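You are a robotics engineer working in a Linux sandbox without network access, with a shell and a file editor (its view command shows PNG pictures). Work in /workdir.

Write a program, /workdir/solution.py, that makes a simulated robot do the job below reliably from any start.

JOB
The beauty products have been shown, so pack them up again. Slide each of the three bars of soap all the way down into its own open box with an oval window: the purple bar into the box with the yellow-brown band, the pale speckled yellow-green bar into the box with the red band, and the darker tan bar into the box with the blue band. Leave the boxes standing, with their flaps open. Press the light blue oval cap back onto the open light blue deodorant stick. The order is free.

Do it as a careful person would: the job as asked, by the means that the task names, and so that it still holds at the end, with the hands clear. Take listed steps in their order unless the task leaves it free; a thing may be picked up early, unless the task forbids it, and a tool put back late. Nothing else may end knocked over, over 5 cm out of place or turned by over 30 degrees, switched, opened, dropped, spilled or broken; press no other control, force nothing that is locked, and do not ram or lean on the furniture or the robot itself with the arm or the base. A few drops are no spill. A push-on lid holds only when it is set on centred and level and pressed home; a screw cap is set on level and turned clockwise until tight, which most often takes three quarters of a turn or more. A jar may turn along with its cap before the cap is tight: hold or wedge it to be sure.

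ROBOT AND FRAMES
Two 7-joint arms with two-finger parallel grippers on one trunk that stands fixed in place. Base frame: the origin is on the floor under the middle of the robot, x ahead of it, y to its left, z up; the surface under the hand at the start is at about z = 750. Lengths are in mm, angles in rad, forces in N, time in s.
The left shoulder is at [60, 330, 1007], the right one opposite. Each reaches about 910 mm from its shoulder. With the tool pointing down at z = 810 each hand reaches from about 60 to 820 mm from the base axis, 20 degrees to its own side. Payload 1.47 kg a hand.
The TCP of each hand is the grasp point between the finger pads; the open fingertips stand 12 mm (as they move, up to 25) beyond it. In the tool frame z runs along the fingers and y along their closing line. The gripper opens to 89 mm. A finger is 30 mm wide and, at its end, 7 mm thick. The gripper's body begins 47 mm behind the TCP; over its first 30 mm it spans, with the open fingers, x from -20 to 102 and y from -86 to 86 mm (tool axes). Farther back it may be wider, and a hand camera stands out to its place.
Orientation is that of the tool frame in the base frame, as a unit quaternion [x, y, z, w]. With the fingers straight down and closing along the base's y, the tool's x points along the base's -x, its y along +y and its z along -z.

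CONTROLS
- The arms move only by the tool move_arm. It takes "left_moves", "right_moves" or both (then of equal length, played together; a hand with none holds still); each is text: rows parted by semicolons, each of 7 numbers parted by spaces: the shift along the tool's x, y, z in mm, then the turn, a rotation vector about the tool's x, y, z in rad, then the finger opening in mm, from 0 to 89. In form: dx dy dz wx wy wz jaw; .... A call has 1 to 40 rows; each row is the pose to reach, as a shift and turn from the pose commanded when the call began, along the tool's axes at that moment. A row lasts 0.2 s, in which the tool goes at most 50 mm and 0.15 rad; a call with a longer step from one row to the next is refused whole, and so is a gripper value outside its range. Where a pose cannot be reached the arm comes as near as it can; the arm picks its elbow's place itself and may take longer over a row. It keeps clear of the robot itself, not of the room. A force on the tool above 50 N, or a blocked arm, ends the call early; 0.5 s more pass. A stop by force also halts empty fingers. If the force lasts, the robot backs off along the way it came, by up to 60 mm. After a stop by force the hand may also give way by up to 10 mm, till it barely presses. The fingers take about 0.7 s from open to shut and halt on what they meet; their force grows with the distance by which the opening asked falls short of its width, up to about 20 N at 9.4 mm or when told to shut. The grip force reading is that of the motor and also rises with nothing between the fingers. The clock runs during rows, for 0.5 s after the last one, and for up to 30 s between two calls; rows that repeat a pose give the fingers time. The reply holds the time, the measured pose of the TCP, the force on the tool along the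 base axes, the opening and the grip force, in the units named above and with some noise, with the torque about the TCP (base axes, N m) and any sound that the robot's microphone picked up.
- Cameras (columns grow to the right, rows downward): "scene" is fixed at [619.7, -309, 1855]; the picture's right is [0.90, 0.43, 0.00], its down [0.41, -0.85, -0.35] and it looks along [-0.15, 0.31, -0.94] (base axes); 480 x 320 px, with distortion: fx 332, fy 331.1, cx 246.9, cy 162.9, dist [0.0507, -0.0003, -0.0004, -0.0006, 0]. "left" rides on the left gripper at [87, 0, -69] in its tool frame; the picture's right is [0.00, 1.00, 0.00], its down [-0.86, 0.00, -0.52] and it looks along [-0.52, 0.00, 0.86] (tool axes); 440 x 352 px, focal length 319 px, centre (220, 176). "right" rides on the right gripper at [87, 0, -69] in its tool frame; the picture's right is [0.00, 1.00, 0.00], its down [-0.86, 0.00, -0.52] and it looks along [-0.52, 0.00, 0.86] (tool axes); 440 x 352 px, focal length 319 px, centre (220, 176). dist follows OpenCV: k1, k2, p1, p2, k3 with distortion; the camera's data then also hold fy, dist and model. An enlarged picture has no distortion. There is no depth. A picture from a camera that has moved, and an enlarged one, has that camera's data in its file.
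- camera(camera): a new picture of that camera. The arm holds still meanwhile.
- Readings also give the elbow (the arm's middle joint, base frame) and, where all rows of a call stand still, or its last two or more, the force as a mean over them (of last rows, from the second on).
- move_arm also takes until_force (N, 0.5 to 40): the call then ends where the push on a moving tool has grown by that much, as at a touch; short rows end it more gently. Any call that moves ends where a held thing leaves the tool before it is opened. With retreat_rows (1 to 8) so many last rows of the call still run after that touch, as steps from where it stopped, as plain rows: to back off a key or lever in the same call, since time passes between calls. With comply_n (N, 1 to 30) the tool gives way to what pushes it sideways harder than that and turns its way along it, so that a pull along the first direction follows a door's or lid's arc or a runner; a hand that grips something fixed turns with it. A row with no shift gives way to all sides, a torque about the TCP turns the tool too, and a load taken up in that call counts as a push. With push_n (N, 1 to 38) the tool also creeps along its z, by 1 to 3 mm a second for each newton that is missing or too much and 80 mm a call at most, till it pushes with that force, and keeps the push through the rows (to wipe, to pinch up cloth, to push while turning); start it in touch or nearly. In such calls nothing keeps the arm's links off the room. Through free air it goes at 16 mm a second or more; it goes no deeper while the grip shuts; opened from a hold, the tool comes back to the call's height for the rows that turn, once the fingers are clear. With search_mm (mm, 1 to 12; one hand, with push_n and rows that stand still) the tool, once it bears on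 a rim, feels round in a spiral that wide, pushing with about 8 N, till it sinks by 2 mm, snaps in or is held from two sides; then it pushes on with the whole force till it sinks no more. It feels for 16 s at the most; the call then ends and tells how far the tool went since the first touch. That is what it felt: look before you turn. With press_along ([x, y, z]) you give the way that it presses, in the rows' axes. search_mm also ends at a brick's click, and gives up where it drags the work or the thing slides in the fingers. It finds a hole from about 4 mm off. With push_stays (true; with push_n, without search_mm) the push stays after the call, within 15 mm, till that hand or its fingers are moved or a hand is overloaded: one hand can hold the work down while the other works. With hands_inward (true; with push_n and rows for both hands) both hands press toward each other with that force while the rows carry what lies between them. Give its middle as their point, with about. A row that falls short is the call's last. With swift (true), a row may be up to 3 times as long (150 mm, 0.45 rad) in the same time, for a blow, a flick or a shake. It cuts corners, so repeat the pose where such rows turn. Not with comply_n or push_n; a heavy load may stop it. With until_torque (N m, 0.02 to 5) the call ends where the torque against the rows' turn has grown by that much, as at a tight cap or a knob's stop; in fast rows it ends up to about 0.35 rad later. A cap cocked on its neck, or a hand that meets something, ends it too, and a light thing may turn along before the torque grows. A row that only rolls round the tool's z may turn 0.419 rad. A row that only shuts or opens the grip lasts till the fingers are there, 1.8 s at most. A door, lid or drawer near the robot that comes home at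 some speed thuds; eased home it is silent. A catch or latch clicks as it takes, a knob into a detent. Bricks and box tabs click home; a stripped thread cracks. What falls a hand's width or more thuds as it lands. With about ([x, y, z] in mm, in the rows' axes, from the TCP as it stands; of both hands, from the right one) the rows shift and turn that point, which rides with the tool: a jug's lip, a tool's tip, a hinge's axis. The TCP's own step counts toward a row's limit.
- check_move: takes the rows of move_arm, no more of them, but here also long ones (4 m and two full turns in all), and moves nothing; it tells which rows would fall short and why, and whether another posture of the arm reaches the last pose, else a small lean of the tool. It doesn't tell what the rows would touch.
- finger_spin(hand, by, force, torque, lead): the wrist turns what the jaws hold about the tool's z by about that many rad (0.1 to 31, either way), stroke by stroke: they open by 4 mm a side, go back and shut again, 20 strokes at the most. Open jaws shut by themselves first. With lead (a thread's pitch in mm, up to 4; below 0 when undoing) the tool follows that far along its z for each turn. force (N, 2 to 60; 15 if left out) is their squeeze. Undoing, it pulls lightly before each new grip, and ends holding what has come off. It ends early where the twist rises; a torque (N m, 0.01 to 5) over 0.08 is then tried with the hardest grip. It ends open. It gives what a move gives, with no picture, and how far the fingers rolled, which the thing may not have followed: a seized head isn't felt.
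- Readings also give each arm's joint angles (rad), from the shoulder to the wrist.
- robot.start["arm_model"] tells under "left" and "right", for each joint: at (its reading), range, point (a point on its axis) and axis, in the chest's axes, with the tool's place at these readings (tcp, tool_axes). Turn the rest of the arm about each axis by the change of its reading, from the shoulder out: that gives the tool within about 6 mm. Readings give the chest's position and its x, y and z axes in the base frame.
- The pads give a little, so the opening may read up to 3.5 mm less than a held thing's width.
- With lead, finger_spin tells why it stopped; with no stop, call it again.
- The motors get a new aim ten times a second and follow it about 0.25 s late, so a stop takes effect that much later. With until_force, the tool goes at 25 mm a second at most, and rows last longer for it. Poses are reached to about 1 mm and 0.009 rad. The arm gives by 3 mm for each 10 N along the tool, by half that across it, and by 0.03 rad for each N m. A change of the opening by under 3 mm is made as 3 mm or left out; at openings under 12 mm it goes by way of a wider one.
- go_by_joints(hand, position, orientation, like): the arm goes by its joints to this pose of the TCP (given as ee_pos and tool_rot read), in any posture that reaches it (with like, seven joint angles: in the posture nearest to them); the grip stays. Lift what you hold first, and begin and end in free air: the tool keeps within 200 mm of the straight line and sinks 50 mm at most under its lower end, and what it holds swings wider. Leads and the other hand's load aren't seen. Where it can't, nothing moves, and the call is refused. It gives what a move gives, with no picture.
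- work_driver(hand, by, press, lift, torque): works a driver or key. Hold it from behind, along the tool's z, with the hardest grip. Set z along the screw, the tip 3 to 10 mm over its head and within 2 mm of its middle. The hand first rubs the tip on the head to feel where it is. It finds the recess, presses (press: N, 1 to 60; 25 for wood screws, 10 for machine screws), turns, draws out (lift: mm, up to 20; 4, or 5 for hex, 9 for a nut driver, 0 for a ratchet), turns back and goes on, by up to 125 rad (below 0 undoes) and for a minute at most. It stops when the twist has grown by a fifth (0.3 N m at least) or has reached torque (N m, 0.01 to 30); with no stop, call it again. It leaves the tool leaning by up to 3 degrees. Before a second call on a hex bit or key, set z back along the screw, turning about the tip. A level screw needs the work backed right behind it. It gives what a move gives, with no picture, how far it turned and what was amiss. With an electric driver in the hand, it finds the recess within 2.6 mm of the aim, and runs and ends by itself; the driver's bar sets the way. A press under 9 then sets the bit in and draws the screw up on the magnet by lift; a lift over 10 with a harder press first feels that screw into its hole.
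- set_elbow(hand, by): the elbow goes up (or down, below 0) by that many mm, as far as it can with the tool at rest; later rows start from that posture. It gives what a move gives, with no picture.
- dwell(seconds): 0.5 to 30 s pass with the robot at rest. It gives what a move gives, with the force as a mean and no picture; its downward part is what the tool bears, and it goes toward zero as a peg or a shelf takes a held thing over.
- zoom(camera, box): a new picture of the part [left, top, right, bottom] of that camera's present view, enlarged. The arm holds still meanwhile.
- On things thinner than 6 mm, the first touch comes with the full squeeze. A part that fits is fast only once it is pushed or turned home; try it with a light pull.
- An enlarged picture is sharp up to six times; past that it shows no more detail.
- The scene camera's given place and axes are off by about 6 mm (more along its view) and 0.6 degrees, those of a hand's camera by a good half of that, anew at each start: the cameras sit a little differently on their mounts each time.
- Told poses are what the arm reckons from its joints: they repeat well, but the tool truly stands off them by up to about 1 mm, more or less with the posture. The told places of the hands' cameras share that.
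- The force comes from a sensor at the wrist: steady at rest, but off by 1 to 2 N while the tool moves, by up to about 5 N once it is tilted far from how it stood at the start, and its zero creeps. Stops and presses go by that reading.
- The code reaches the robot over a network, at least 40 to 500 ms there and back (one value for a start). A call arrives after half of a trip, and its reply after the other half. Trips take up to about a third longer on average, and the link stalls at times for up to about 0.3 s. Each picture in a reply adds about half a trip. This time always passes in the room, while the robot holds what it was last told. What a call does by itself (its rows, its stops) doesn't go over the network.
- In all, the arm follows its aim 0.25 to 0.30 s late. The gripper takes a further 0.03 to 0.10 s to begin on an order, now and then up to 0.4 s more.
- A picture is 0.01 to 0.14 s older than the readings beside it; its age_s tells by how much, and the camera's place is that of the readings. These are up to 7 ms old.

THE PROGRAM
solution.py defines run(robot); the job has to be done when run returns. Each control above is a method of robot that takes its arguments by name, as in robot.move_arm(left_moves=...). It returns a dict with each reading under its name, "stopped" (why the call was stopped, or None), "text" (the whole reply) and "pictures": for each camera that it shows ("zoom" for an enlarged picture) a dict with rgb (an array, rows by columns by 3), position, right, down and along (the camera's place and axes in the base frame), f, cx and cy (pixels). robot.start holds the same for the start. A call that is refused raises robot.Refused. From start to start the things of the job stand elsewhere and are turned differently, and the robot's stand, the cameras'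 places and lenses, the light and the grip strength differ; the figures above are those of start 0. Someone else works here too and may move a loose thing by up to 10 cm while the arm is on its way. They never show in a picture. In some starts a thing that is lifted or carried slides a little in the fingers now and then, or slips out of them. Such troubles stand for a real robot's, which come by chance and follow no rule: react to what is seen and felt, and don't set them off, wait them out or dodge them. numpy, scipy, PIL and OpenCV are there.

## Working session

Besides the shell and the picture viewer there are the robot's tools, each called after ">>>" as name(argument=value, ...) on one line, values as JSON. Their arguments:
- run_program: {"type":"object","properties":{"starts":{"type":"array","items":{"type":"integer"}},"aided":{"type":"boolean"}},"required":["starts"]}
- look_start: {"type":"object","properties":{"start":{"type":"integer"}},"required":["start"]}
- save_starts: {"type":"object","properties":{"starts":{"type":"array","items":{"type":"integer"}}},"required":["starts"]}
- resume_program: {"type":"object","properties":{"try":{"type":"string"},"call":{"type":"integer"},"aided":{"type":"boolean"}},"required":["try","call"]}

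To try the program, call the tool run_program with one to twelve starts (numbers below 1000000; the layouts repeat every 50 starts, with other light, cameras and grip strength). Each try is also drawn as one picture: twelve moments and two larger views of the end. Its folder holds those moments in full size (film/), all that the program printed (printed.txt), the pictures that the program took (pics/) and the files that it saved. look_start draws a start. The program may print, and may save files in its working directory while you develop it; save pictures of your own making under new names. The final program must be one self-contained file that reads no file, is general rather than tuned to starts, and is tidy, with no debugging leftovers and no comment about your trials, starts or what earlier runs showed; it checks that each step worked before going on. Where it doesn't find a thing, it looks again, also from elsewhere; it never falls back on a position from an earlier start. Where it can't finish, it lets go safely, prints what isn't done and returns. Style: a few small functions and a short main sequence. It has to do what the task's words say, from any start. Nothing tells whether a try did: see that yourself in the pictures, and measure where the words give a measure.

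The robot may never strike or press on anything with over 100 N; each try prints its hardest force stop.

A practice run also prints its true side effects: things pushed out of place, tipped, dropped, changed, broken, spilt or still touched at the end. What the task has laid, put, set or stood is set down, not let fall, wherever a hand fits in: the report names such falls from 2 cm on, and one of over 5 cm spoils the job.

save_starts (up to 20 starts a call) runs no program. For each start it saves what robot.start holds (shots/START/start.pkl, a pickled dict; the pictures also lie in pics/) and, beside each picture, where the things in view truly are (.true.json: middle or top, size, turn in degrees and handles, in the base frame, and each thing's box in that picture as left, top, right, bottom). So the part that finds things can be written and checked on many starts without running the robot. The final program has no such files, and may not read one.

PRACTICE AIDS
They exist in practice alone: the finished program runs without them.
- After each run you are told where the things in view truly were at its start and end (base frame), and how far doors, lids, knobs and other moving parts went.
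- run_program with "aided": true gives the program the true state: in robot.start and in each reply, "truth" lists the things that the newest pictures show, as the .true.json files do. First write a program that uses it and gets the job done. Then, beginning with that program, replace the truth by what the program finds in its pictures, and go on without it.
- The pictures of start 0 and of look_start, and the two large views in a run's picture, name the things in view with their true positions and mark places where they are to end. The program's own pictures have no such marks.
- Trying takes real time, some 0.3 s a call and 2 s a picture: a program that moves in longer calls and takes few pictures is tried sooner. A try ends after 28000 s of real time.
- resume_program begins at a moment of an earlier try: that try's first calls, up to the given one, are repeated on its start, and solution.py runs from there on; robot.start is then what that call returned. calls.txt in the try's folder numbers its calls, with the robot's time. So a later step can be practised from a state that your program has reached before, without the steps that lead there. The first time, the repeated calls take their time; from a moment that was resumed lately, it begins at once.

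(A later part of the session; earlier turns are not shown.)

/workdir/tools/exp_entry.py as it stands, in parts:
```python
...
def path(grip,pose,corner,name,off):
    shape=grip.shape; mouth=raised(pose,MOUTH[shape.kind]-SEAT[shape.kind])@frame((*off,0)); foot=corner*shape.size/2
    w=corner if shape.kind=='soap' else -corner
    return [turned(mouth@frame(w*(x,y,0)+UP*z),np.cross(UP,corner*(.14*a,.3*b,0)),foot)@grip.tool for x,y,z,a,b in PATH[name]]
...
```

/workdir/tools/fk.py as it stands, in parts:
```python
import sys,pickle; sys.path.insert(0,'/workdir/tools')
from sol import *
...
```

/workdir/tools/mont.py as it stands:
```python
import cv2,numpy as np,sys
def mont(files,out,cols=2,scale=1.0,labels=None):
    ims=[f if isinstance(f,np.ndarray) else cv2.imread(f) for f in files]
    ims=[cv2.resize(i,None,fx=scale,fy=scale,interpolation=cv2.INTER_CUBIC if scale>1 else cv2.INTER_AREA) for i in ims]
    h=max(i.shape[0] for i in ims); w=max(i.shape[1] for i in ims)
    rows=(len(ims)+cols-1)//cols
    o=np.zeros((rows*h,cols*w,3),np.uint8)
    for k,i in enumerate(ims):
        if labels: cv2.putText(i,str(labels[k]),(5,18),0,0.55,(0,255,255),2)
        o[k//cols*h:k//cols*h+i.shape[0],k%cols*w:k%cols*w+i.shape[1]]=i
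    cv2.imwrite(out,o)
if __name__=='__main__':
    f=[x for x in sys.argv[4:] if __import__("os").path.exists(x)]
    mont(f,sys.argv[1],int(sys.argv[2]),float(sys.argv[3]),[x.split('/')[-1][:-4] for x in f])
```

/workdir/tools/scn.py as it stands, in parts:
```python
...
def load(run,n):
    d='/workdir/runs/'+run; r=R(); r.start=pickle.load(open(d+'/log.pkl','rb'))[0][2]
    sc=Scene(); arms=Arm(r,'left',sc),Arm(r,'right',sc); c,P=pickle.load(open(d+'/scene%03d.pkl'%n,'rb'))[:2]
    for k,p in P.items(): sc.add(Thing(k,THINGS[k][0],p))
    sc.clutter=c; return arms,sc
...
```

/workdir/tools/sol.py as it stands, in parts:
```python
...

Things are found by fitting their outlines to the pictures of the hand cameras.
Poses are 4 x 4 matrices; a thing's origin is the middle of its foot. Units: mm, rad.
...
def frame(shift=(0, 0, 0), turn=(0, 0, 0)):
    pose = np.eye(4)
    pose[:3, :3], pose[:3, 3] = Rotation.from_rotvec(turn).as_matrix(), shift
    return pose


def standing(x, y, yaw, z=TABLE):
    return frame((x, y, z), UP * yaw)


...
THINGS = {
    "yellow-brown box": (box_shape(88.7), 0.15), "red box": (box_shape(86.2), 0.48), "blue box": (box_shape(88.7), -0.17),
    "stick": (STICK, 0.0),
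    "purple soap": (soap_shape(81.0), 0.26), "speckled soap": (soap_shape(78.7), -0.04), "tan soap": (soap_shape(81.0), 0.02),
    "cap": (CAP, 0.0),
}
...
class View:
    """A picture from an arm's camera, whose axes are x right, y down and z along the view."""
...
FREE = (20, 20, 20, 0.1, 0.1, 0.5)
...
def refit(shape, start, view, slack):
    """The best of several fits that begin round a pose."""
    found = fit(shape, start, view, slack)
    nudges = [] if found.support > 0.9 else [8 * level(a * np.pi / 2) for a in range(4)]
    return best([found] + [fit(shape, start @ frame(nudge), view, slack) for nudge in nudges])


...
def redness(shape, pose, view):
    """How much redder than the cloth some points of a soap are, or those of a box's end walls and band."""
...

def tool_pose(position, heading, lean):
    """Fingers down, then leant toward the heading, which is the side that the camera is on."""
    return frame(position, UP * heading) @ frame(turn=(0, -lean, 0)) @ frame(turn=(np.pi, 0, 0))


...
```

>>> run_program(starts=[5022,5023,5024,5025,5026,5027,5028,5029,5030,5031], aided=true)

```text
start 5022: the program ran to its end; ended at 431 s after 230 calls; force stops 0; side effects: none; picture: runs/039_start5022/film.png
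truly, at the start (base frame, mm): lavender soap middle [286.0, 181.0, 778.0], turned 154.0 degrees; lavender soap box top [638.0, 206.0, 752.0], turned 116.0 degrees; mint soap middle [433.0, -238.0, 778.0], turned -44.0 degrees; mint soap box top [795.0, -41.0, 752.0], turned 5.0 degrees; oatmeal soap middle [449.0, 305.0, 778.0], turned -62.0 degrees; oatmeal soap box top [376.0, 39.0, 752.0], turned -168.0 degrees; deodorant stick middle [593.0, 63.0, 802.0], turned 9.0 degrees; oatmeal soap box flap middle [383.0, 9.0, 823.0], turned to 160.0 degrees (shut 0.0, open 160.0); deodorant cap middle [520.0, 240.0, 767.0], turned -90.0 degrees; lavender soap box flap middle [610.0, 192.0, 823.0], turned to 160.0 degrees (shut 0.0, open 160.0); perfume vial middle [571.0, -207.0, 758.0], turned -93.0 degrees; oatmeal soap box middle [376.0, 39.0, 783.0], turned -168.0 degrees; perfume sample box flap middle [573.0, -261.0, 759.0], turned to 0.0 degrees (shut 0.0, open 160.0); body butter jar lid middle [667.0, 310.0, 808.0], turned -76.0 degrees; perfume cap middle [615.0, -209.0, 758.0], turned -93.0 degrees; lavender soap box middle [638.0, 206.0, 783.0], turned 116.0 degrees
truly, at the end (base frame, mm): lavender soap middle [638.0, 207.0, 780.0], turned 117.0 degrees; mint soap middle [795.0, -46.0, 780.0], turned 5.0 degrees; oatmeal soap middle [381.0, 38.0, 780.0], turned 13.0 degrees; oatmeal soap box top [379.0, 39.0, 752.0], turned -167.0 degrees; deodorant stick middle [594.0, 63.0, 802.0], turned 9.0 degrees
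truly, parts that move: oatmeal soap box flap turns from 0 (shut) to 160 (open) degrees: 160 at the start, 160 to 160 on the way, 160 at the end; lavender soap box flap turns from 0 (shut) to 160 (open) degrees: 160 at the start, 160 to 160 on the way, 160 at the end; perfume sample box flap turns from 0 (shut) to 160 (open) degrees: 0 at the start, 0 to 0 on the way, 0 at the end; yellow cage lid turns from 0 (shut) to 105 (open) degrees: -0 at the start, -0 to -0 on the way, -0 at the end; black cage lid turns from 0 (shut) to 105 (open) degrees: -0 at the start, -0 to -0 on the way, -0 at the end; mint soap box flap turns from 0 (shut) to 160 (open) degrees: 160 at the start, 160 to 160 on the way, 160 at the end; face oil box flap turns from 0 (shut) to 160 (open) degrees: -0 at the start, -0 to -0 on the way, -0 at the end; face sponge box flap turns from 0 (shut) to 160 (open) degrees: -0 at the start, -0 to -0 on the way, -0 at the end
ok ok ok ok cpu 106

start 5023: the program ran to its end; ended at 675 s after 296 calls; force stops 0; side effects: none; picture: runs/039_start5023/film.png
truly, at the start (base frame, mm): lavender soap middle [323.0, -225.0, 778.0], turned 14.0 degrees; lavender soap box top [654.0, -133.0, 752.0], turned -111.0 degrees; mint soap middle [424.0, -327.0, 778.0], turned 61.0 degrees; mint soap box top [712.0, -15.0, 752.0], turned 47.0 degrees; oatmeal soap middle [278.0, 71.0, 778.0], turned 170.0 degrees; oatmeal soap box top [362.0, -41.0, 752.0], turned -86.0 degrees; deodorant stick middle [628.0, 111.0, 802.0], turned 141.0 degrees; oatmeal soap box flap middle [393.0, -39.0, 823.0], turned to 160.0 degrees (shut 0.0, open 160.0); deodorant cap middle [470.0, 190.0, 767.0], turned -90.0 degrees; perfume vial middle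 [521.0, -257.0, 758.0], turned -93.0 degrees; oatmeal soap box middle [362.0, -41.0, 783.0], turned -86.0 degrees; body butter jar lid middle [617.0, 260.0, 808.0], turned -76.0 degrees; perfume sample box flap middle [523.0, -311.0, 759.0], turned to 0.0 degrees (shut 0.0, open 160.0); perfume cap middle [565.0, -259.0, 758.0], turned -93.0 degrees; face sponge box flap middle [685.0, -247.0, 854.0], turned to -0.0 degrees (shut 0.0, open 160.0); yellow cage hook middle [506.0, -444.0, 813.0], turned to -0.0 degrees (shut 0.0, open 80.0)
truly, at the end (base frame, mm): lavender soap middle [652.0, -132.0, 780.0], turned 69.0 degrees; mint soap middle [712.0, -14.0, 780.0], turned 49.0 degrees; mint soap box top [711.0, -14.0, 752.0], turned 49.0 degrees; oatmeal soap middle [361.0, -39.0, 780.0], turned 94.0 degrees; oatmeal soap box top [361.0, -40.0, 752.0], turned -86.0 degrees; deodorant stick middle [629.0, 110.0, 802.0], turned 141.0 degrees; silk hydrangea bunch middle [682.0, -519.0, 876.0], turned -90.0 degrees; black cage lid middle [575.0, -550.0, 844.0], turned to -0.0 degrees (shut 0.0, open 105.0); yellow cage lid middle [545.0, -448.0, 835.0], turned to -0.0 degrees (shut 0.0, open 105.0)
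truly, parts that move: oatmeal soap box flap turns from 0 (shut) to 160 (open) degrees: 160 at the start, 160 to 160 on the way, 160 at the end; perfume sample box flap turns from 0 (shut) to 160 (open) degrees: 0 at the start, 0 to 0 on the way, 0 at the end; face sponge box flap turns from 0 (shut) to 160 (open) degrees: -0 at the start, -0 to -0 on the way, -0 at the end; yellow cage hook turns from 0 (shut) to 80 (open) degrees: -0 at the start, -0 to -0 on the way, -0 at the end; mint soap box flap turns from 0 (shut) to 160 (open) degrees: 160 at the start, 160 to 160 on the way, 160 at the end; yellow cage lid turns from 0 (shut) to 105 (open) degrees: -0 at the start, -0 to -0 on the way, -0 at the end; face oil box flap turns from 0 (shut) to 160 (open) degrees: -0 at the start, -0 to -0 on the way, -0 at the end; lavender soap box flap turns from 0 (shut) to 160 (open) degrees: 160 at the start, 160 to 160 on the way, 160 at the end
115 the tan soap has slipped out of the fingers
ok ok ok ok cpu 149

start 5024: the program ran to its end; ended at 587 s after 258 calls; force stops 0; side effects: none; picture: runs/039_start5024/film.png
truly, at the start (base frame, mm): lavender soap middle [314.0, -10.0, 778.0], turned 106.0 degrees; lavender soap box top [768.0, 40.0, 752.0], turned 11.0 degrees; mint soap middle [399.0, -308.0, 778.0], turned 80.0 degrees; mint soap box top [470.0, -174.0, 752.0], turned 143.0 degrees; oatmeal soap middle [378.0, 326.0, 778.0], turned 76.0 degrees; oatmeal soap box top [648.0, 88.0, 752.0], turned -19.0 degrees; deodorant stick middle [776.0, -47.0, 802.0], turned -13.0 degrees; oatmeal soap box flap middle [658.0, 117.0, 823.0], turned to 160.0 degrees (shut 0.0, open 160.0); deodorant cap middle [570.0, 190.0, 767.0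], turned -90.0 degrees; body butter jar lid middle [717.0, 260.0, 808.0], turned -76.0 degrees; oatmeal soap box middle [648.0, 88.0, 783.0], turned -19.0 degrees; body butter jar middle [717.0, 260.0, 780.0], turned -76.0 degrees; mint soap box flap middle [451.0, -199.0, 823.0], turned to 160.0 degrees (shut 0.0, open 160.0); lavender soap box flap middle [762.0, 70.0, 823.0], turned to 160.0 degrees (shut 0.0, open 160.0); foundation cap middle [837.0, 239.0, 820.0], turned -82.0 degrees; mint soap box middle [470.0, -174.0, 783.0], turned 143.0 degrees
truly, at the end (base frame, mm): lavender soap middle [769.0, 41.0, 780.0], turned -168.0 degrees; lavender soap box top [768.0, 41.0, 752.0], turned 11.0 degrees; mint soap middle [471.0, -173.0, 780.0], turned -37.0 degrees; mint soap box top [469.0, -173.0, 752.0], turned 143.0 degrees; oatmeal soap middle [645.0, 91.0, 780.0], turned -20.0 degrees; oatmeal soap box top [644.0, 90.0, 752.0], turned -19.0 degrees; deodorant stick middle [777.0, -47.0, 802.0], turned -13.0 degrees
truly, parts that move: oatmeal soap box flap turns from 0 (shut) to 160 (open) degrees: 160 at the start, 160 to 160 on the way, 160 at the end; mint soap box flap turns from 0 (shut) to 160 (open) degrees: 160 at the start, 160 to 160 on the way, 160 at the end; lavender soap box flap turns from 0 (shut) to 160 (open) degrees: 160 at the start, 160 to 160 on the way, 160 at the end; face oil box flap turns from 0 (shut) to 160 (open) degrees: -0 at the start, -0 to -0 on the way, -0 at the end; mirror head turns from 0 (shut) to 35 (open) degrees: 0 at the start, 0 to 0 on the way, 0 at the end; face sponge box flap turns from 0 (shut) to 160 (open) degrees: -0 at the start, -0 to -0 on the way, -0 at the end; yellow cage lid turns from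 0 (shut) to 105 (open) degrees: -0 at the start, -0 to -0 on the way, -0 at the end; black cage lid turns from 0 (shut) to 105 (open) degrees: -0 at the start, -0 to -0 on the way, -0 at the end
ok ok ok ok cpu 115

start 5025: the program ran to its end; ended at 545 s after 283 calls; force stops 0; side effects: none; picture: runs/039_start5025/film.png
truly, at the start (base frame, mm): lavender soap middle [331.0, -56.0, 778.0], turned 87.0 degrees; lavender soap box top [504.0, 74.0, 752.0], turned 151.0 degrees; mint soap middle [278.0, -224.0, 778.0], turned -79.0 degrees; mint soap box top [577.0, -127.0, 752.0], turned -72.0 degrees; oatmeal soap middle [297.0, 232.0, 778.0], turned -23.0 degrees; oatmeal soap box top [642.0, 100.0, 752.0], turned -20.0 degrees; deodorant stick middle [665.0, 172.0, 802.0], turned 0.0 degrees; mint soap box flap middle [606.0, -117.0, 823.0], turned to 160.0 degrees (shut 0.0, open 160.0); perfume vial middle [521.0, -207.0, 758.0], turned -93.0 degrees; mint soap box middle [577.0, -127.0, 783.0], turned -72.0 degrees; lavender soap box flap middle [489.0, 47.0, 823.0], turned to 160.0 degrees (shut 0.0, open 160.0); perfume sample box flap middle [523.0, -261.0, 759.0], turned to 0.0 degrees (shut 0.0, open 160.0); perfume cap middle [565.0, -209.0, 758.0], turned -93.0 degrees; citrus perfume spray head middle [568.0, -209.0, 758.0], slid to -0.0 (shut 0.0, open 2.0); face sponge box flap middle [685.0, -197.0, 854.0], turned to -0.0 degrees (shut 0.0, open 160.0); perfume sample box middle [563.0, -263.0, 759.0], turned 87.0 degrees
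truly, at the end (base frame, mm): lavender soap middle [504.0, 75.0, 780.0], turned 151.0 degrees; lavender soap box top [506.0, 76.0, 752.0], turned 151.0 degrees; mint soap middle [576.0, -128.0, 780.0], turned -71.0 degrees; oatmeal soap middle [641.0, 99.0, 780.0], turned -20.0 degrees; oatmeal soap box top [642.0, 100.0, 752.0], turned -20.0 degrees; deodorant stick middle [665.0, 171.0, 802.0], turned 0.0 degrees; black cage lid middle [575.0, -500.0, 844.0], turned to -0.0 degrees (shut 0.0, open 105.0); silk hydrangea bunch middle [682.0, -469.0, 876.0], turned -90.0 degrees
truly, parts that move: mint soap box flap turns from 0 (shut) to 160 (open) degrees: 160 at the start, 160 to 160 on the way, 160 at the end; lavender soap box flap turns from 0 (shut) to 160 (open) degrees: 160 at the start, 160 to 160 on the way, 160 at the end; perfume sample box flap turns from 0 (shut) to 160 (open) degrees: 0 at the start, 0 to 0 on the way, 0 at the end; citrus perfume spray head slides from 0 (shut) to 2 (open) mm: -0 at the start, -0 to -0 on the way, -0 at the end; face sponge box flap turns from 0 (shut) to 160 (open) degrees: -0 at the start, -0 to -0 on the way, -0 at the end; yellow cage lid turns from 0 (shut) to 105 (open) degrees: -0 at the start, -0 to -0 on the way, -0 at the end; oatmeal soap box flap turns from 0 (shut) to 160 (open) degrees: 160 at the start, 160 to 160 on the way, 160 at the end; face oil box flap turns from 0 (shut) to 160 (open) degrees: -0 at the start, -0 to -0 on the way, -0 at the end
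146 the tan soap has slipped out of the fingers
ok ok ok ok cpu 153

start 5026: the program ran to its end; ended at 439 s after 225 calls; force stops 0; side effects: none; picture: runs/039_start5026/film.png
truly, at the start (base frame, mm): lavender soap middle [455.0, 51.0, 778.0], turned -41.0 degrees; lavender soap box top [746.0, -28.0, 752.0], turned 106.0 degrees; mint soap middle [477.0, -247.0, 778.0], turned 44.0 degrees; mint soap box top [615.0, -62.0, 752.0], turned -90.0 degrees; oatmeal soap middle [327.0, 155.0, 778.0], turned -138.0 degrees; deodorant stick middle [672.0, 209.0, 802.0], turned 92.0 degrees; mint soap box flap middle [646.0, -62.0, 823.0], turned to 160.0 degrees (shut 0.0, open 160.0); deodorant cap middle [570.0, 240.0, 767.0], turned -90.0 degrees; mint soap box middle [615.0, -62.0, 783.0], turned -90.0 degrees; perfume vial middle [621.0, -207.0, 758.0], turned -93.0 degrees; perfume sample box flap middle [623.0, -261.0, 759.0], turned to 0.0 degrees (shut 0.0, open 160.0); lavender soap box flap middle [716.0, -37.0, 823.0], turned to 160.0 degrees (shut 0.0, open 160.0); perfume cap middle [665.0, -209.0, 758.0], turned -93.0 degrees; body butter jar lid middle [717.0, 310.0, 808.0], turned -76.0 degrees; perfume sample box middle [663.0, -263.0, 759.0], turned 87.0 degrees; yellow cage hook middle [606.0, -394.0, 813.0], turned to -0.0 degrees (shut 0.0, open 80.0)
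truly, at the end (base frame, mm): lavender soap middle [746.0, -29.0, 780.0], turned -73.0 degrees; mint soap middle [611.0, -62.0, 780.0], turned 90.0 degrees; oatmeal soap middle [708.0, 101.0, 780.0], turned -30.0 degrees; oatmeal soap box top [709.0, 100.0, 752.0], turned 150.0 degrees; deodorant stick middle [673.0, 209.0, 802.0], turned 92.0 degrees
truly, parts that move: mint soap box flap turns from 0 (shut) to 160 (open) degrees: 160 at the start, 160 to 160 on the way, 160 at the end; perfume sample box flap turns from 0 (shut) to 160 (open) degrees: 0 at the start, 0 to 0 on the way, 0 at the end; lavender soap box flap turns from 0 (shut) to 160 (open) degrees: 160 at the start, 160 to 160 on the way, 160 at the end; yellow cage hook turns from 0 (shut) to 80 (open) degrees: -0 at the start, -0 to -0 on the way, -0 at the end; oatmeal soap box flap turns from 0 (shut) to 160 (open) degrees: 160 at the start, 160 to 160 on the way, 160 at the end; yellow cage lid turns from 0 (shut) to 105 (open) degrees: -0 at the start, -0 to -0 on the way, -0 at the end; face sponge box flap turns from 0 (shut) to 160 (open) degrees: -0 at the start, -0 to -0 on the way, -0 at the end; face oil box flap turns from 0 (shut) to 160 (open) degrees: -0 at the start, -0 to -0 on the way, -0 at the end
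ok ok ok ok cpu 114

start 5027: the program ran to its end; ended at 1241 s after 646 calls; force stops 0; side effects: none; picture: runs/039_start5027/film.png
truly, at the start (base frame, mm): lavender soap middle [480.0, 191.0, 778.0], turned 79.0 degrees; lavender soap box top [570.0, -204.0, 752.0], turned -3.0 degrees; mint soap middle [356.0, -387.0, 778.0], turned -121.0 degrees; mint soap box top [759.0, -40.0, 752.0], turned -118.0 degrees; oatmeal soap middle [358.0, 279.0, 778.0], turned -23.0 degrees; oatmeal soap box top [631.0, 92.0, 752.0], turned -56.0 degrees; deodorant stick middle [925.0, 231.0, 802.0], turned 145.0 degrees; lavender soap box flap middle [572.0, -173.0, 823.0], turned to 160.0 degrees (shut 0.0, open 160.0); deodorant cap middle [570.0, 190.0, 767.0], turned -90.0 degrees; lavender soap box middle [570.0, -204.0, 783.0], turned -3.0 degrees; oatmeal soap box flap middle [657.0, 109.0, 823.0], turned to 160.0 degrees (shut 0.0, open 160.0); oatmeal soap box middle [631.0, 92.0, 783.0], turned -56.0 degrees; body butter jar lid middle [717.0, 260.0, 808.0], turned -76.0 degrees; perfume vial middle [621.0, -257.0, 758.0], turned -93.0 degrees; body butter jar middle [717.0, 260.0, 780.0], turned -76.0 degrees; perfume sample box flap middle [623.0, -311.0, 759.0], turned to 0.0 degrees (shut 0.0, open 160.0)
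truly, at the end (base frame, mm): lavender soap middle [569.0, -205.0, 780.0], turned -3.0 degrees; lavender soap box top [569.0, -206.0, 752.0], turned -3.0 degrees; mint soap middle [756.0, -38.0, 780.0], turned 65.0 degrees; mint soap box top [756.0, -38.0, 752.0], turned -116.0 degrees; oatmeal soap middle [629.0, 89.0, 780.0], turned -56.0 degrees; deodorant stick middle [926.0, 231.0, 802.0], turned 144.0 degrees
truly, parts that move: lavender soap box flap turns from 0 (shut) to 160 (open) degrees: 160 at the start, 160 to 160 on the way, 160 at the end; oatmeal soap box flap turns from 0 (shut) to 160 (open) degrees: 160 at the start, 160 to 160 on the way, 160 at the end; perfume sample box flap turns from 0 (shut) to 160 (open) degrees: 0 at the start, 0 to 0 on the way, 0 at the end; yellow cage hook turns from 0 (shut) to 80 (open) degrees: -0 at the start, -0 to -0 on the way, -0 at the end; yellow cage lid turns from 0 (shut) to 105 (open) degrees: -0 at the start, -0 to -0 on the way, -0 at the end; mint soap box flap turns from 0 (shut) to 160 (open) degrees: 160 at the start, 160 to 160 on the way, 160 at the end; face oil box flap turns from 0 (shut) to 160 (open) degrees: -0 at the start, -0 to -0 on the way, -0 at the end; mirror head turns from 0 (shut) to 35 (open) degrees: 0 at the start, 0 to 0 on the way, 0 at the end
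137 the purple soap has slipped out of the fingers
193 the purple soap has slipped out of the fingers
287 the speckled soap has slipped out of the fingers
387 the cap has slipped out of the fingers
474 the cap has been moved
506 the cap has slipped out of the fingers
ok ok ok ok cpu 230

start 5028: the program ran to its end; ended at 543 s after 292 calls; force stops 0; side effects: none; picture: runs/039_start5028/film.png
truly, at the start (base frame, mm): lavender soap middle [434.0, 134.0, 778.0], turned -59.0 degrees; mint soap middle [365.0, -296.0, 778.0], turned 14.0 degrees; mint soap box top [360.0, -140.0, 752.0], turned -158.0 degrees; oatmeal soap middle [496.0, -118.0, 778.0], turned -114.0 degrees; oatmeal soap box top [664.0, -63.0, 752.0], turned 78.0 degrees; deodorant stick middle [599.0, 125.0, 802.0], turned 82.0 degrees; lavender soap box flap middle [451.0, 20.0, 823.0], turned to 160.0 degrees (shut 0.0, open 160.0); deodorant cap middle [520.0, 190.0, 767.0], turned -90.0 degrees; mint soap box flap middle [372.0, -169.0, 823.0], turned to 160.0 degrees (shut 0.0, open 160.0); lavender soap box middle [481.0, 26.0, 783.0], turned 101.0 degrees; mint soap box middle [360.0, -140.0, 783.0], turned -158.0 degrees; body butter jar lid middle [667.0, 260.0, 808.0], turned -76.0 degrees; body butter jar middle [667.0, 260.0, 780.0], turned -76.0 degrees; oatmeal soap box flap middle [634.0, -57.0, 823.0], turned to 160.0 degrees (shut 0.0, open 160.0); perfume vial middle [571.0, -257.0, 758.0], turned -93.0 degrees; perfume sample box flap middle [573.0, -311.0, 759.0], turned to 0.0 degrees (shut 0.0, open 160.0)
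truly, at the end (base frame, mm): lavender soap middle [479.0, 24.0, 780.0], turned -80.0 degrees; mint soap middle [359.0, -139.0, 780.0], turned 22.0 degrees; oatmeal soap middle [662.0, -63.0, 780.0], turned -102.0 degrees; oatmeal soap box top [663.0, -64.0, 752.0], turned 78.0 degrees; deodorant stick middle [599.0, 124.0, 802.0], turned 81.0 degrees
truly, parts that move: lavender soap box flap turns from 0 (shut) to 160 (open) degrees: 160 at the start, 159.8 to 160 on the way, 159.8 at the end; mint soap box flap turns from 0 (shut) to 160 (open) degrees: 160 at the start, 160 to 160 on the way, 160 at the end; oatmeal soap box flap turns from 0 (shut) to 160 (open) degrees: 160 at the start, 160 to 160 on the way, 160 at the end; perfume sample box flap turns from 0 (shut) to 160 (open) degrees: 0 at the start, 0 to 0 on the way, 0 at the end; yellow cage lid turns from 0 (shut) to 105 (open) degrees: -0 at the start, -0 to -0 on the way, -0 at the end; face oil box flap turns from 0 (shut) to 160 (open) degrees: -0 at the start, -0 to -0 on the way, -0 at the end; mirror head turns from 0 (shut) to 35 (open) degrees: 0 at the start, 0 to 0 on the way, 0 at the end; face sponge box flap turns from 0 (shut) to 160 (open) degrees: -0 at the start, -0 to -0 on the way, -0 at the end
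112 the speckled soap has slipped out of the fingers
ok ok ok ok cpu 150

start 5029: the program ran to its end; ended at 423 s after 225 calls; force stops 0; side effects: none; picture: runs/039_start5029/film.png
truly, at the start (base frame, mm): lavender soap middle [399.0, -40.0, 778.0], turned 112.0 degrees; lavender soap box top [768.0, -63.0, 752.0], turned -159.0 degrees; mint soap middle [350.0, 55.0, 778.0], turned -52.0 degrees; mint soap box top [585.0, -104.0, 752.0], turned 175.0 degrees; oatmeal soap middle [310.0, 135.0, 778.0], turned 12.0 degrees; oatmeal soap box top [591.0, 3.0, 752.0], turned 92.0 degrees; deodorant stick middle [788.0, 34.0, 802.0], turned 173.0 degrees; mint soap box flap middle [582.0, -135.0, 823.0], turned to 160.0 degrees (shut 0.0, open 160.0); oatmeal soap box flap middle [560.0, 2.0, 823.0], turned to 160.0 degrees (shut 0.0, open 160.0); deodorant cap middle [470.0, 240.0, 767.0], turned -90.0 degrees; mint soap box middle [585.0, -104.0, 783.0], turned 175.0 degrees; perfume vial middle [521.0, -207.0, 758.0], turned -93.0 degrees; face sponge box flap middle [685.0, -197.0, 854.0], turned to -0.0 degrees (shut 0.0, open 160.0); perfume cap middle [565.0, -209.0, 758.0], turned -93.0 degrees; citrus perfume spray head middle [568.0, -209.0, 758.0], slid to -0.0 (shut 0.0, open 2.0); perfume sample box flap middle [523.0, -261.0, 759.0], turned to 0.0 degrees (shut 0.0, open 160.0)
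truly, at the end (base frame, mm): lavender soap middle [770.0, -66.0, 780.0], turned 21.0 degrees; mint soap middle [585.0, -98.0, 780.0], turned -6.0 degrees; oatmeal soap middle [592.0, 3.0, 780.0], turned -89.0 degrees; deodorant stick middle [789.0, 35.0, 802.0], turned 173.0 degrees; black cage lid middle [575.0, -500.0, 844.0], turned to -0.0 degrees (shut 0.0, open 105.0); silk hydrangea bunch middle [682.0, -469.0, 876.0], turned -90.0 degrees
truly, parts that move: mint soap box flap turns from 0 (shut) to 160 (open) degrees: 160 at the start, 160 to 160 on the way, 160 at the end; oatmeal soap box flap turns from 0 (shut) to 160 (open) degrees: 160 at the start, 160 to 160 on the way, 160 at the end; face sponge box flap turns from 0 (shut) to 160 (open) degrees: -0 at the start, -0 to -0 on the way, -0 at the end; citrus perfume spray head slides from 0 (shut) to 2 (open) mm: -0 at the start, -0 to -0 on the way, -0 at the end; perfume sample box flap turns from 0 (shut) to 160 (open) degrees: 0 at the start, 0 to 0 on the way, 0 at the end; yellow cage lid turns from 0 (shut) to 105 (open) degrees: -0 at the start, -0 to -0 on the way, -0 at the end; black cage lid turns from 0 (shut) to 105 (open) degrees: -0 at the start, -0 to -0 on the way, -0 at the end; face oil box flap turns from 0 (shut) to 160 (open) degrees: -0 at the start, -0 to -0 on the way, -0 at the end
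ok ok ok ok cpu 107

start 5030: the program ran to its end; ended at 462 s after 250 calls; force stops 0; side effects: none; picture: runs/039_start5030/film.png
truly, at the start (base frame, mm): lavender soap middle [440.0, 213.0, 778.0], turned 10.0 degrees; lavender soap box top [694.0, 10.0, 752.0], turned -144.0 degrees; mint soap middle [323.0, -240.0, 778.0], turned 77.0 degrees; mint soap box top [559.0, 114.0, 752.0], turned -133.0 degrees; oatmeal soap middle [292.0, -22.0, 778.0], turned 22.0 degrees; oatmeal soap box top [373.0, 81.0, 752.0], turned 178.0 degrees; deodorant stick middle [832.0, 51.0, 802.0], turned 18.0 degrees; oatmeal soap box flap middle [372.0, 50.0, 823.0], turned to 160.0 degrees (shut 0.0, open 160.0); oatmeal soap box middle [373.0, 81.0, 783.0], turned 178.0 degrees; perfume vial middle [571.0, -207.0, 758.0], turned -93.0 degrees; perfume sample box flap middle [573.0, -261.0, 759.0], turned to 0.0 degrees (shut 0.0, open 160.0); mint soap box flap middle [582.0, 93.0, 823.0], turned to 160.0 degrees (shut 0.0, open 160.0); perfume cap middle [615.0, -209.0, 758.0], turned -93.0 degrees; face sponge box flap middle [735.0, -197.0, 854.0], turned to -0.0 degrees (shut 0.0, open 160.0); deodorant cap middle [520.0, 240.0, 767.0], turned -90.0 degrees; yellow cage hook middle [556.0, -394.0, 813.0], turned to -0.0 degrees (shut 0.0, open 80.0)
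truly, at the end (base frame, mm): lavender soap middle [696.0, 6.0, 780.0], turned 35.0 degrees; lavender soap box top [694.0, 6.0, 752.0], turned -145.0 degrees; mint soap middle [560.0, 113.0, 780.0], turned 49.0 degrees; oatmeal soap middle [373.0, 82.0, 780.0], turned -2.0 degrees; oatmeal soap box top [372.0, 82.0, 752.0], turned 179.0 degrees; deodorant stick middle [832.0, 51.0, 802.0], turned 18.0 degrees
truly, parts that move: oatmeal soap box flap turns from 0 (shut) to 160 (open) degrees: 160 at the start, 160 to 160 on the way, 160 at the end; perfume sample box flap turns from 0 (shut) to 160 (open) degrees: 0 at the start, 0 to 0 on the way, 0 at the end; mint soap box flap turns from 0 (shut) to 160 (open) degrees: 160 at the start, 160 to 160 on the way, 160 at the end; face sponge box flap turns from 0 (shut) to 160 (open) degrees: -0 at the start, -0 to -0 on the way, -0 at the end; yellow cage hook turns from 0 (shut) to 80 (open) degrees: -0 at the start, -0 to -0 on the way, -0 at the end; yellow cage lid turns from 0 (shut) to 105 (open) degrees: -0 at the start, -0 to -0 on the way, -0 at the end; black cage lid turns from 0 (shut) to 105 (open) degrees: -0 at the start, -0 to -0 on the way, -0 at the end; lavender soap box flap turns from 0 (shut) to 160 (open) degrees: 160 at the start, 159.8 to 160 on the way, 159.9 at the end
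ok ok ok ok cpu 106

start 5031: the program ran to its end; ended at 467 s after 228 calls; force stops 0; side effects: none; picture: runs/039_start5031/film.png
truly, at the start (base frame, mm): lavender soap middle [312.0, -286.0, 778.0], turned -17.0 degrees; mint soap middle [323.0, -419.0, 778.0], turned 147.0 degrees; mint soap box top [584.0, -252.0, 752.0], turned -170.0 degrees; oatmeal soap middle [363.0, 129.0, 778.0], turned -166.0 degrees; oatmeal soap box top [629.0, 76.0, 752.0], turned -83.0 degrees; deodorant stick middle [850.0, -55.0, 802.0], turned -93.0 degrees; mint soap box flap middle [589.0, -283.0, 823.0], turned to 160.0 degrees (shut 0.0, open 160.0); mint soap box middle [584.0, -252.0, 783.0], turned -170.0 degrees; perfume vial middle [571.0, -307.0, 758.0], turned -93.0 degrees; yellow cage hook middle [556.0, -494.0, 813.0], turned to -0.0 degrees (shut 0.0, open 80.0); perfume sample box flap middle [573.0, -361.0, 759.0], turned to 0.0 degrees (shut 0.0, open 160.0); yellow cage lid middle [595.0, -498.0, 835.0], turned to -0.0 degrees (shut 0.0, open 105.0); lavender soap box flap middle [563.0, -1.0, 823.0], turned to 160.0 degrees (shut 0.0, open 160.0); perfume vial middle [574.0, -420.0, 758.0], turned -95.0 degrees; deodorant cap middle [520.0, 140.0, 767.0], turned -90.0 degrees; perfume cap middle [615.0, -309.0, 758.0], turned -93.0 degrees
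truly, at the end (base frame, mm): lavender soap middle [535.0, -19.0, 780.0], turned -56.0 degrees; lavender soap box top [534.0, -19.0, 752.0], turned -56.0 degrees; mint soap middle [584.0, -250.0, 780.0], turned 10.0 degrees; oatmeal soap middle [628.0, 76.0, 780.0], turned 97.0 degrees; oatmeal soap box top [628.0, 77.0, 752.0], turned -83.0 degrees; deodorant stick middle [850.0, -55.0, 802.0], turned -93.0 degrees
truly, parts that move: mint soap box flap turns from 0 (shut) to 160 (open) degrees: 160 at the start, 160 to 160 on the way, 160 at the end; yellow cage hook turns from 0 (shut) to 80 (open) degrees: -0 at the start, -0 to -0 on the way, -0 at the end; perfume sample box flap turns from 0 (shut) to 160 (open) degrees: 0 at the start, 0 to 0 on the way, 0 at the end; yellow cage lid turns from 0 (shut) to 105 (open) degrees: -0 at the start, -0 to -0 on the way, -0 at the end; lavender soap box flap turns from 0 (shut) to 160 (open) degrees: 160 at the start, 160 to 160 on the way, 160 at the end; oatmeal soap box flap turns from 0 (shut) to 160 (open) degrees: 160 at the start, 160 to 160 on the way, 160 at the end; black cage lid turns from 0 (shut) to 105 (open) degrees: -0 at the start, -0 to -0 on the way, -0 at the end; face oil box flap turns from 0 (shut) to 160 (open) degrees: -0 at the start, -0 to -0 on the way, -0 at the end
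ok ok ok ok cpu 120
```

```bash
cd /workdir; python tools/summ.py 039_start5027 | cut -c1-220; python tools/summ.py 039 | grep -v "^  " | cut -c1-200;  python tools/slips.py 039 2>&1 | tail -9 | cut -c1-200; cat tools/slips.py
```

```text
039_start5027 t1230 ferr 1.7 .15/.97 -.2/.95 .5/.72 .29/1.0 .01/1.0 -.04/1.0 .25/1.0 -.05/1.0 .22/1.0 -.05/1.0  low 0.70@48 0.74@52 
 89 tan:lT0(0.0+0.0) slid@105 e[0. 0.6 -0.7] in1 p[-0.2] 
 121 pur:rT15(0.0+0.0) !137 
 181 pur:rT0(0.1+0.0) !193 
 238 pur:rT30(0.1+0.1) e[0.8 0.6 0.6] in-1 p[-0.1] 
 271 spe:rT30(0.6+0.2) !287 
 323 spe:lE30(2.0+0.5) held0.78@335 held0.79@338 held0.74@341 e[0.3 0. -0.5] in1 p[-0.5] 
 354 cap:lT0>408,-60(0.1+0.0) 
 374 cap:lT55(0.8+8.8) !387 
 421 cap:l_T0>504,-12(0.0+0.2) slid@435 
 439 cap:r_E45>408,-60(0.6+0.0) slid@461 
 465 cap:lT0>504,36(0.0+0.0) !474 
 474 cap:lT15>504,36(0.0+0.1) 
 492 cap:lT55(0.4+13.2) held0.79@502 !506 
 539 cap:l_T0>408,36(0.0+0.0) 
 558 cap:l_E-32>408,-60(0.5+0.1) check0.56@565 slid@576 
 580 cap:rT0>408,-60(0.0+0.0) 
 604 cap:lT55(1.3+8.8) e[-0.1 -0.4 -1.2] in0 psnap p[-0.]
039_start5022 t424 ferr 1.5 .16/.94 -.17/.93 .57/.92 .28/.96 -.04/1.0 .02/1.01  low 
 95 tan:lT0(0.1+0.1) e[-0.8 -0.8 -0.8] in1 p[-0.3] 
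 125 spe:rT30(0.2+0.2) e[1.2 1.4 -0.1] in0 p[-0.3] 
 160 cap:lE0(0.3+0.4) e[-0.5 0.2 -1.1] in0 psnap p[0.2] 
 194 pur:lT0(1.4+0.1) e[-0.8 -0.3 -1.1] in1 p[-0.2]
039_start5023 t664 ferr 1.3 -.16/.91 .36/.73 .0/.9 .16/.95 .02/1.0 .09/1.01 -.04/.99 .02/1.0 -.04/.99 .15/1.01  low 0.83@36 0.67@40 0.79@52 
 104 tan:lT0(0.0+0.0) held0.79@113 !115 
 165 cap:lT0(0.1+0.0) slid@180 e[-0.5 1.8 -1.4] in-0 psnap p[0.7] 
 196 tan:lT15(0.1+0.1) e[1.4 -1.6 -0.6] in1 p[-0.3] 
 226 pur:rT0(0.0+0.3) e[0. -0.9 0.1] in-1 p[-0.1] 
 261 spe:rE15(2.9+0.9) slid@278 e[0.2 0.7 0.3] in0 p[-0.]
039_start5024 t575 ferr 1.0 -.19/.97 .48/.85 .17/.99 .26/1.01 .03/1.01 -.04/1.0  low 0.79@42 
 95 tan:lT0(0.1+0.0) e[0.1 0.8 -0.2] in-0 p[0.1] 
 127 spe:rT0(0.1+0.1) e[-0.2 -1.2 1.2] in-1 p[0.1] 
 162 cap:lT0>504,-60(0.1+0.0) 
 183 cap:rT30(0.1+0.2) e[0.4 -0.2 0.5] in-1 psnap p[0.1] 
 218 pur:lT30(2.3+0.2) e[0. 0.8 -0.4] in1 p[0.2]
039_start5025 t537 ferr 1.3 .14/.99 -.18/.97 .6/.88 .26/1.01 -.04/1.01 -.05/1.0  low 0.84@54 
 103 pur:lT0(0.0+0.0) slid@118 e[-0.4 -0.6 -0.7] in0 p[-0.5] 
 134 tan:lT0(0.2+0.0) !146 
 185 tan:lT15(0.0+0.0) slid@201 e[1.1 0.5 -0. ] in1 p[-0.4] 
 217 spe:lT30(0.1+0.1) e[0.8 0.5 -1.7] in1 p[-0.5] 
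 248 cap:lT0(0.1+2.9) e[-0.4 0.1 -1.2] in-0 psnap p[-0.1]
039_start5026 t430 ferr 1.9 .19/.99 .51/.82 -.2/.98 .31/1.01 .04/1.0 -.05/.99  low 0.83@43 0.82@47 
 95 spe:rT0(0.0+0.1) e[1. -0.9 0.5] in-1 p[0.] 
 127 cap:lT0(0.1+0.1) e[-0.2 0.4 -0.3] in1 psnap p[-0.1] 
 159 pur:lT30(0.1+0.4) e[-0.2 0.6 -0.3] in-0 p[-0.4] 
 190 tan:lT0(2.4+0.5) e[-0.7 -0.5 -0.4] in0 p[-0.5]
039_start5027 t1230 ferr 1.7 .15/.97 -.2/.95 .5/.72 .29/1.0 .01/1.0 -.04/1.0 .25/1.0 -.05/1.0 .22/1.0 -.05/1.0  low 0.70@48 0.74@52 
 89 tan:lT0(0.0+0.0) slid@105 e[0. 0.6 -0.7] in1 p[-0.2] 
 121 pur:rT15(0.0+0.0) !137 
 181 pur:rT0(0.1+0.0) !193 
 238 pur:rT30(0.1+0.1) e[0.8 0.6 0.6] in-1 p[-0.1] 
 271 spe:rT30(0.6+0.2) !287 
 323 spe:lE30(2.0+0.5) held0.78@335 held0.79@338 held0.74@341 e[0.3 0. -0.5] in1 p[-0.5] 
 354 cap:lT0>408,-60(0.1+0.0) 
 374 cap:lT55(0.8+8.8) !387 
 421 cap:l_T0>504,-12(0.0+0.2) slid@435 
 439 cap:r_E45>408,-60(0.6+0.0) slid@461 
 465 cap:lT0>504,36(0.0+0.0) !474 
 474 cap:lT15>504,36(0.0+0.1) 
 492 cap:lT55(0.4+13.2) held0.79@502 !506 
 539 cap:l_T0>408,36(0.0+0.0) 
 558 cap:l_E-32>408,-60(0.5+0.1) check0.56@565 slid@576 
 580 cap:rT0>408,-60(0.0+0.0) 
 604 cap:lT55(1.3+8.8) e[-0.1 -0.4 -1.2] in0 psnap p[-0.]
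039_start5028 t535 ferr 0.8 .16/.94 -.12/.93 .52/.71 .01/1.0 .27/1.0 -.05/.99 .27/.99 .02/1.0 -.05/.99  low 0.78@49 0.67@52 
 99 spe:rT0(0.0+0.0) !112 
 163 pur:lT0(0.0+0.1) e[-0.9 -0.8 -0.5] in1 p[-0.4] 
 195 tan:rT0(0.0+0.1) e[-0.3 0.6 -0.1] in-0 p[-0.4] 
 226 spe:rT15(0.2+0.0) slid@241 e[0.8 -0.8 1.1] in-0 p[-0.3] 
 257 cap:lT0(0.1+0.1) held0.76@274 e[1.3 1.2 -1.2] in1 psnap p[0.4]
039_start5029 t412 ferr 1.5 -.2/.91 .51/.95 .16/.97 .27/1.01 .01/1.01 -.05/1.0  low 
 91 spe:lT15(0.0+0.1) e[-0.1 -0.7 -1.3] in0 p[-0.4] 
 121 tan:lT0(0.0+0.1) e[-0.3 -0.3 -0.5] in1 p[-0.2] 
 153 pur:rT30(0.3+0.1) e[-0.5 -0.6 0.4] in-1 p[-0.] 
 188 cap:rT45(0.3+0.3) e[-1.8 -0.1 0.5] in-1 psnap p[0.2]
039_start5030 t452 ferr 1.9 .17/.94 .52/.76 -.16/.97 .21/.98 .01/1.01 -.04/.99  low 0.74@43 
 91 spe:rT0(0.1+0.0) e[0.1 -0.9 0.3] in-1 p[-0.6] 
 125 pur:rT15(0.1+0.0) e[1.1 -0.1 0.2] in-1 p[-0.6] 
 155 tan:rT0(1.5+0.1) e[0.5 -1.5 0.9] in-1 p[-0.6] 
 186 cap:lT0>552,-60(0.1+0.0) 
 209 cap:rT55(0.4+0.4) slid@229 e[0.5 0.7 -0.9] in-1 psnap p[-0.4]
039_start5031 t457 ferr 1.8 -.19/.96 .14/.93 .3/.84 .29/1.0 .02/1.01 -.07/1.0  low 0.80@51 
 96 tan:lT0(0.0+0.1) e[0.4 0.3 -0.6] in1 p[-0.5] 
 126 pur:rT0(0.2+0.2) e[1. 1.2 1. ] in0 p[0.] 
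 159 spe:rE15(0.7+0.5) held0.77@168 held0.74@174 held0.72@177 e[0. 0.9 0.5] in-1 locate0.81@186 p[0.1] 
 192 cap:rE45(0.6+0.7) e[0.2 -0.1 0.4] in-1 psnap p[0.4]
039_start5023 tan soap move dt 5.1 moved [  0.  -0. 136.] stopped in row 3 (left hand):  land (array([-7.,  6.]), 778.0, 0)
039_start5025 tan soap go_b dt 6.6 moved [ 107. -217.  141.] stopped (left hand): the held  land (array([-22.,  34.]), 778.0, 0)
039_start5027 purple soap go_b dt 6.2 moved [  7. -63. 142.] stopped (right hand): the held land (array([-5., 32.]), 778.0, 0)
039_start5027 purple soap go_b dt 6.6 moved [ -14. -135.  137.] stopped (right hand): the held land (array([3., 6.]), 778.0, 0)
039_start5027 speckled soap go_b dt 14.3 moved [329. 333. 135.] stopped (right hand): the held land (array([ 1., -3.]), 778.0, 0)
039_start5027 cap has go_b dt 6.5 moved [ 43.  64. 174.] stopped (left hand): the held  land (array([ 31., -14.]), 764.0, 90)
039_start5027 cap has go_b dt 9.9 moved [ 67. 180. 162.] stopped (left hand): the held  land (array([14., -6.]), 764.0, 90)
039_start5028 speckled soap move dt 2.6 moved [ 1.  0. 51.] stopped in row 1 (right hand): land (array([ 0., -1.]), 778.0, 0)
"""where natural slips happened"""
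import sys,glob,pickle,numpy as np,re
for d in sorted(glob.glob('/workdir/runs/%s*'%sys.argv[1])):
    try: L=pickle.load(open(d+'/log.pkl','rb'))
    except Exception: continue
    for l in open(d+'/dbg.txt'):
        if 'slipped out' in l:
            n=int(l.split()[0]); name,a,r=L[n]; side=a.get('hand') or ('left' if 'left_moves' in a else 'right')
            j=max(i for i in range(n) if L[i][0]=='move_arm' and str(L[i][1].get(side+'_moves','')).count(';')==0 and L[i][2][side+'_gripper_width']>20 and L[i][2][side+'_grasp_force']>8 and L[i-1][2].get(side+'_grasp_force',9)<5)
            g=L[j][2]; item=' '.join(l.split()[5:7]); key={'tan soap':'oatmeal soap','purple soap':'lavender soap','speckled soap':'mint soap'}.get(item,'deodorant cap')
            after=next((t for _,_,q in L[n+1:] for t in q.get('truth',[]) if t['name']==key and 'centre' in t),None)
            print(d[-13:],item,name[:4],'dt %.1f'%(r['clock']-g['clock']),'moved',np.round(np.subtract(r[side+'_ee_pos'],g[side+'_ee_pos'])),str(r['stopped'])[:30],'land',after and (np.round(np.subtract(after['centre'],r[side+'_ee_pos'])[:2]),after['centre'][2],after['tilt']))
```

```bash
cd /workdir && cat > /tmp/marg.py <<'EOF'
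import glob,re,numpy as np,itertools
from collections import defaultdict
exp={'yellow-brown box':.15,'red box':.48,'blue box':-.17,'purple soap':.26,'speckled soap':-.04,'tan soap':.02}
T=defaultdict(list); M=[]
for d in sorted(glob.glob('runs/0[23]*/dbg.txt')):
    if d[5:8]<'028' or d[5:8]=='029': continue
    groups=[]; cur=[]; first=True
    for l in open(d):
        w=l.split()
        if w[3]=='tint' and w[4] not in('stick','cap'):
            n=' '.join(w[4:6]); t,r,s=map(float,w[-3:])
            if not cur or cur[-1]['call']!=w[0]: cur.append({'call':w[0]})
            cur[-1][n]=(t,r,s)
        elif w[3]=='calibrate' and cur:
            names=[k for k in cur[0] if k!='call']; box='box' in names[0]
            good=[c for c in cur if max(c[n][2] for n in names)>(.68 if box else .85)]
            cost=lambda c,n:np.hypot(1,(c[n][0]-exp[n])/.03)+np.hypot(1,c[n][1]/(10 if box else 4))-c[n][2]/.05
            if len(good)>=len(names)>1:
                S=sorted((sum(cost(c,n) for c,n in zip(p,names)),[(n[:3],)+c[n] for c,n in zip(p,names)]) for p in itertools.permutations(good,len(names)))
                M.append((round(S[1][0]-S[0][0],1),d[5:19],w[0],S[0][1]))
                for e in S[0][1]: T[e[0]].append(e[1])
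            cur=[]
for m in sorted(M)[:9]: print(*m)
print(len(M))
for k,v in T.items(): print(k,len(v),np.percentile(v,[0,5,25,50,75,95,100]).round(2))
EOF
python /tmp/marg.py; grep -a -B2 "tint purple soap 0.09" runs/039_start5023/dbg.txt | cut -c1-120
```

```text
1.0 035_start4016/ 60 [('yel', 0.12, 10.4, 0.86), ('red', 0.58, 3.7, 0.96), ('blu', -0.18, 3.7, 0.95)]
3.1 030_start2141/ 83 [('pur', 0.26, -0.8, 1.0), ('spe', -0.03, -1.4, 1.01), ('tan', -0.03, -1.3, 1.01)]
3.4 035_start4015/ 90 [('pur', 0.2, -0.8, 1.0), ('spe', -0.03, 0.2, 1.0), ('tan', -0.01, -1.2, 1.01)]
3.4 039_start5025/ 94 [('pur', 0.26, 0.1, 1.01), ('spe', -0.05, -0.7, 1.01), ('tan', -0.04, 0.1, 1.01)]
3.8 039_start5023/ 96 [('pur', 0.09, -0.1, 1.01), ('spe', -0.04, -0.7, 1.0), ('tan', 0.02, 0.1, 1.0)]
4.0 030_start2143/ 88 [('pur', 0.27, 0.6, 1.0), ('spe', -0.04, -6.0, 1.0), ('tan', -0.04, 0.8, 1.01)]
4.3 030_start2143/ 57 [('yel', 0.15, -1.7, 0.98), ('red', 0.51, -1.6, 0.97), ('blu', -0.2, -3.2, 0.99)]
4.7 028_start2018/ 93 [('pur', 0.28, -0.6, 1.0), ('spe', -0.04, 0.3, 1.01), ('tan', 0.01, 1.9, 1.0)]
4.7 035_start4016/ 169 [('pur', 0.21, -0.1, 1.0), ('spe', -0.05, -0.6, 1.0), ('tan', -0.01, 1.3, 1.01)]
91
yel 39 [0.12 0.13 0.15 0.16 0.16 0.17 0.19]
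red 39 [0.31 0.4  0.5  0.52 0.57 0.59 0.6 ]
blu 39 [-0.21 -0.2  -0.2  -0.18 -0.16 -0.12 -0.11]
pur 44 [0.09 0.2  0.23 0.27 0.29 0.31 0.31]
spe 48 [-0.07 -0.06 -0.05 -0.04 -0.04 -0.03 -0.03]
tan 50 [-0.06 -0.04  0.    0.01  0.02  0.03  0.04]
85 t191 cpu49 inspect r thing 2 1.01 seen 1.00 [-0.16 -0.25  0.17  0.09  0.35 -0.03]  vs lavender soap [0.2 0.2 0.3] dya
88 t195 cpu49 inspect r thing 2 1.01 seen 1.00 [-0.    0.08  0.01  0.15 -0.11  0.13]  vs lavender soap [-0.1  0.2  0.2] 
89 t195 cpu49 tint purple soap 0.09 -0.1 1.01
```

```bash
cd /workdir && cat > tools/soapset.py <<'EOF'
"""collect inspection pictures of soaps with true identity -> /tmp/soapset.pkl"""
import sys,glob,re,pickle; sys.path.insert(0,'/workdir/tools')
from sol import *
class A: camera_error=np.eye(4)
num=lambda s:np.array([float(x) for x in s.split()])
N={'lavender':'purple soap','mint':'speckled soap','oatmeal':'tan soap'}
out=[]
for d in sorted(glob.glob('/workdir/runs/0[23]*')):
    if d.split('/')[-1][:3] not in('021','028','030','035','039'): continue
    L=pickle.load(open(d+'/log.pkl','rb'))
    for l in open(d+'/dbg.txt'):
        w=l.split()
        m=re.search(r'vs (\w+) soap \[([^\]]*)\] dyaw \S+ tilt (\d+)',l)
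        if w[3]=='inspect' and m and np.abs(num(m[2])).max()<15 and float(w[w.index('seen')-1])>.9:
            r=L[int(w[0])][2]; p=r['pictures']['zoom']; t=[t for t in r['truth'] if t['name']==m[1]+' soap']
            if not t or t[0]['tilt'] not in(0,180) : continue
            t=t[0]; cam=frame(p['position'],Rotation.from_matrix(np.column_stack([p[k] for k in('right','down','along')])).as_rotvec())
            v=View(A,cam,p['rgb'],p['f'],(p['cx'],p['cy'])); shape=THINGS[N[m[1]]][0]
            f=refit(shape,standing(*t['centre'][:2],np.radians(t['yaw'])),v,FREE)
            if f.support>.9: out.append(dict(run=d.split('/')[-1],call=int(w[0]),name=N[m[1]],cam=cam,rgb=p['rgb'],f=p['f'],c=(p['cx'],p['cy']),pose=f.pose,side=w[4]))
pickle.dump(out,open('/tmp/soapset.pkl','wb')); print(len(out))
EOF
python tools/soapset.py; cat > /tmp/look.py <<'EOF'
import sys,pickle; sys.path.insert(0,'/workdir/tools')
from sol import *
from mont import mont
class A: camera_error=np.eye(4)
D=pickle.load(open('/tmp/soapset.pkl','rb'))
for e in D:
    v=View(A,e['cam'],e['rgb'],e['f'],e['c']); t=redness(THINGS[e['name']][0],e['pose'],v); e['t']=np.median(t) if len(t) else 9; e['n']=len(t)
pick=sorted([e for e in D if e['name']=='tan soap'],key=lambda e:e['t'])[:6]+sorted([e for e in D if e['name']=='purple soap'],key=lambda e:e['t'])[:2]+sorted([e for e in D if e['name']=='speckled soap'],key=lambda e:-e['t'])[:4]
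mont([np.ascontiguousarray(e['rgb'][...,::-1]) for e in pick],'/workdir/view/a.png',4,.7,['%s %s %.2f n%d'%(e['run'][-4:],e['name'][:3],e['t'],e['n']) for e in pick])
EOF
python /tmp/look.py
```

```text
409
```

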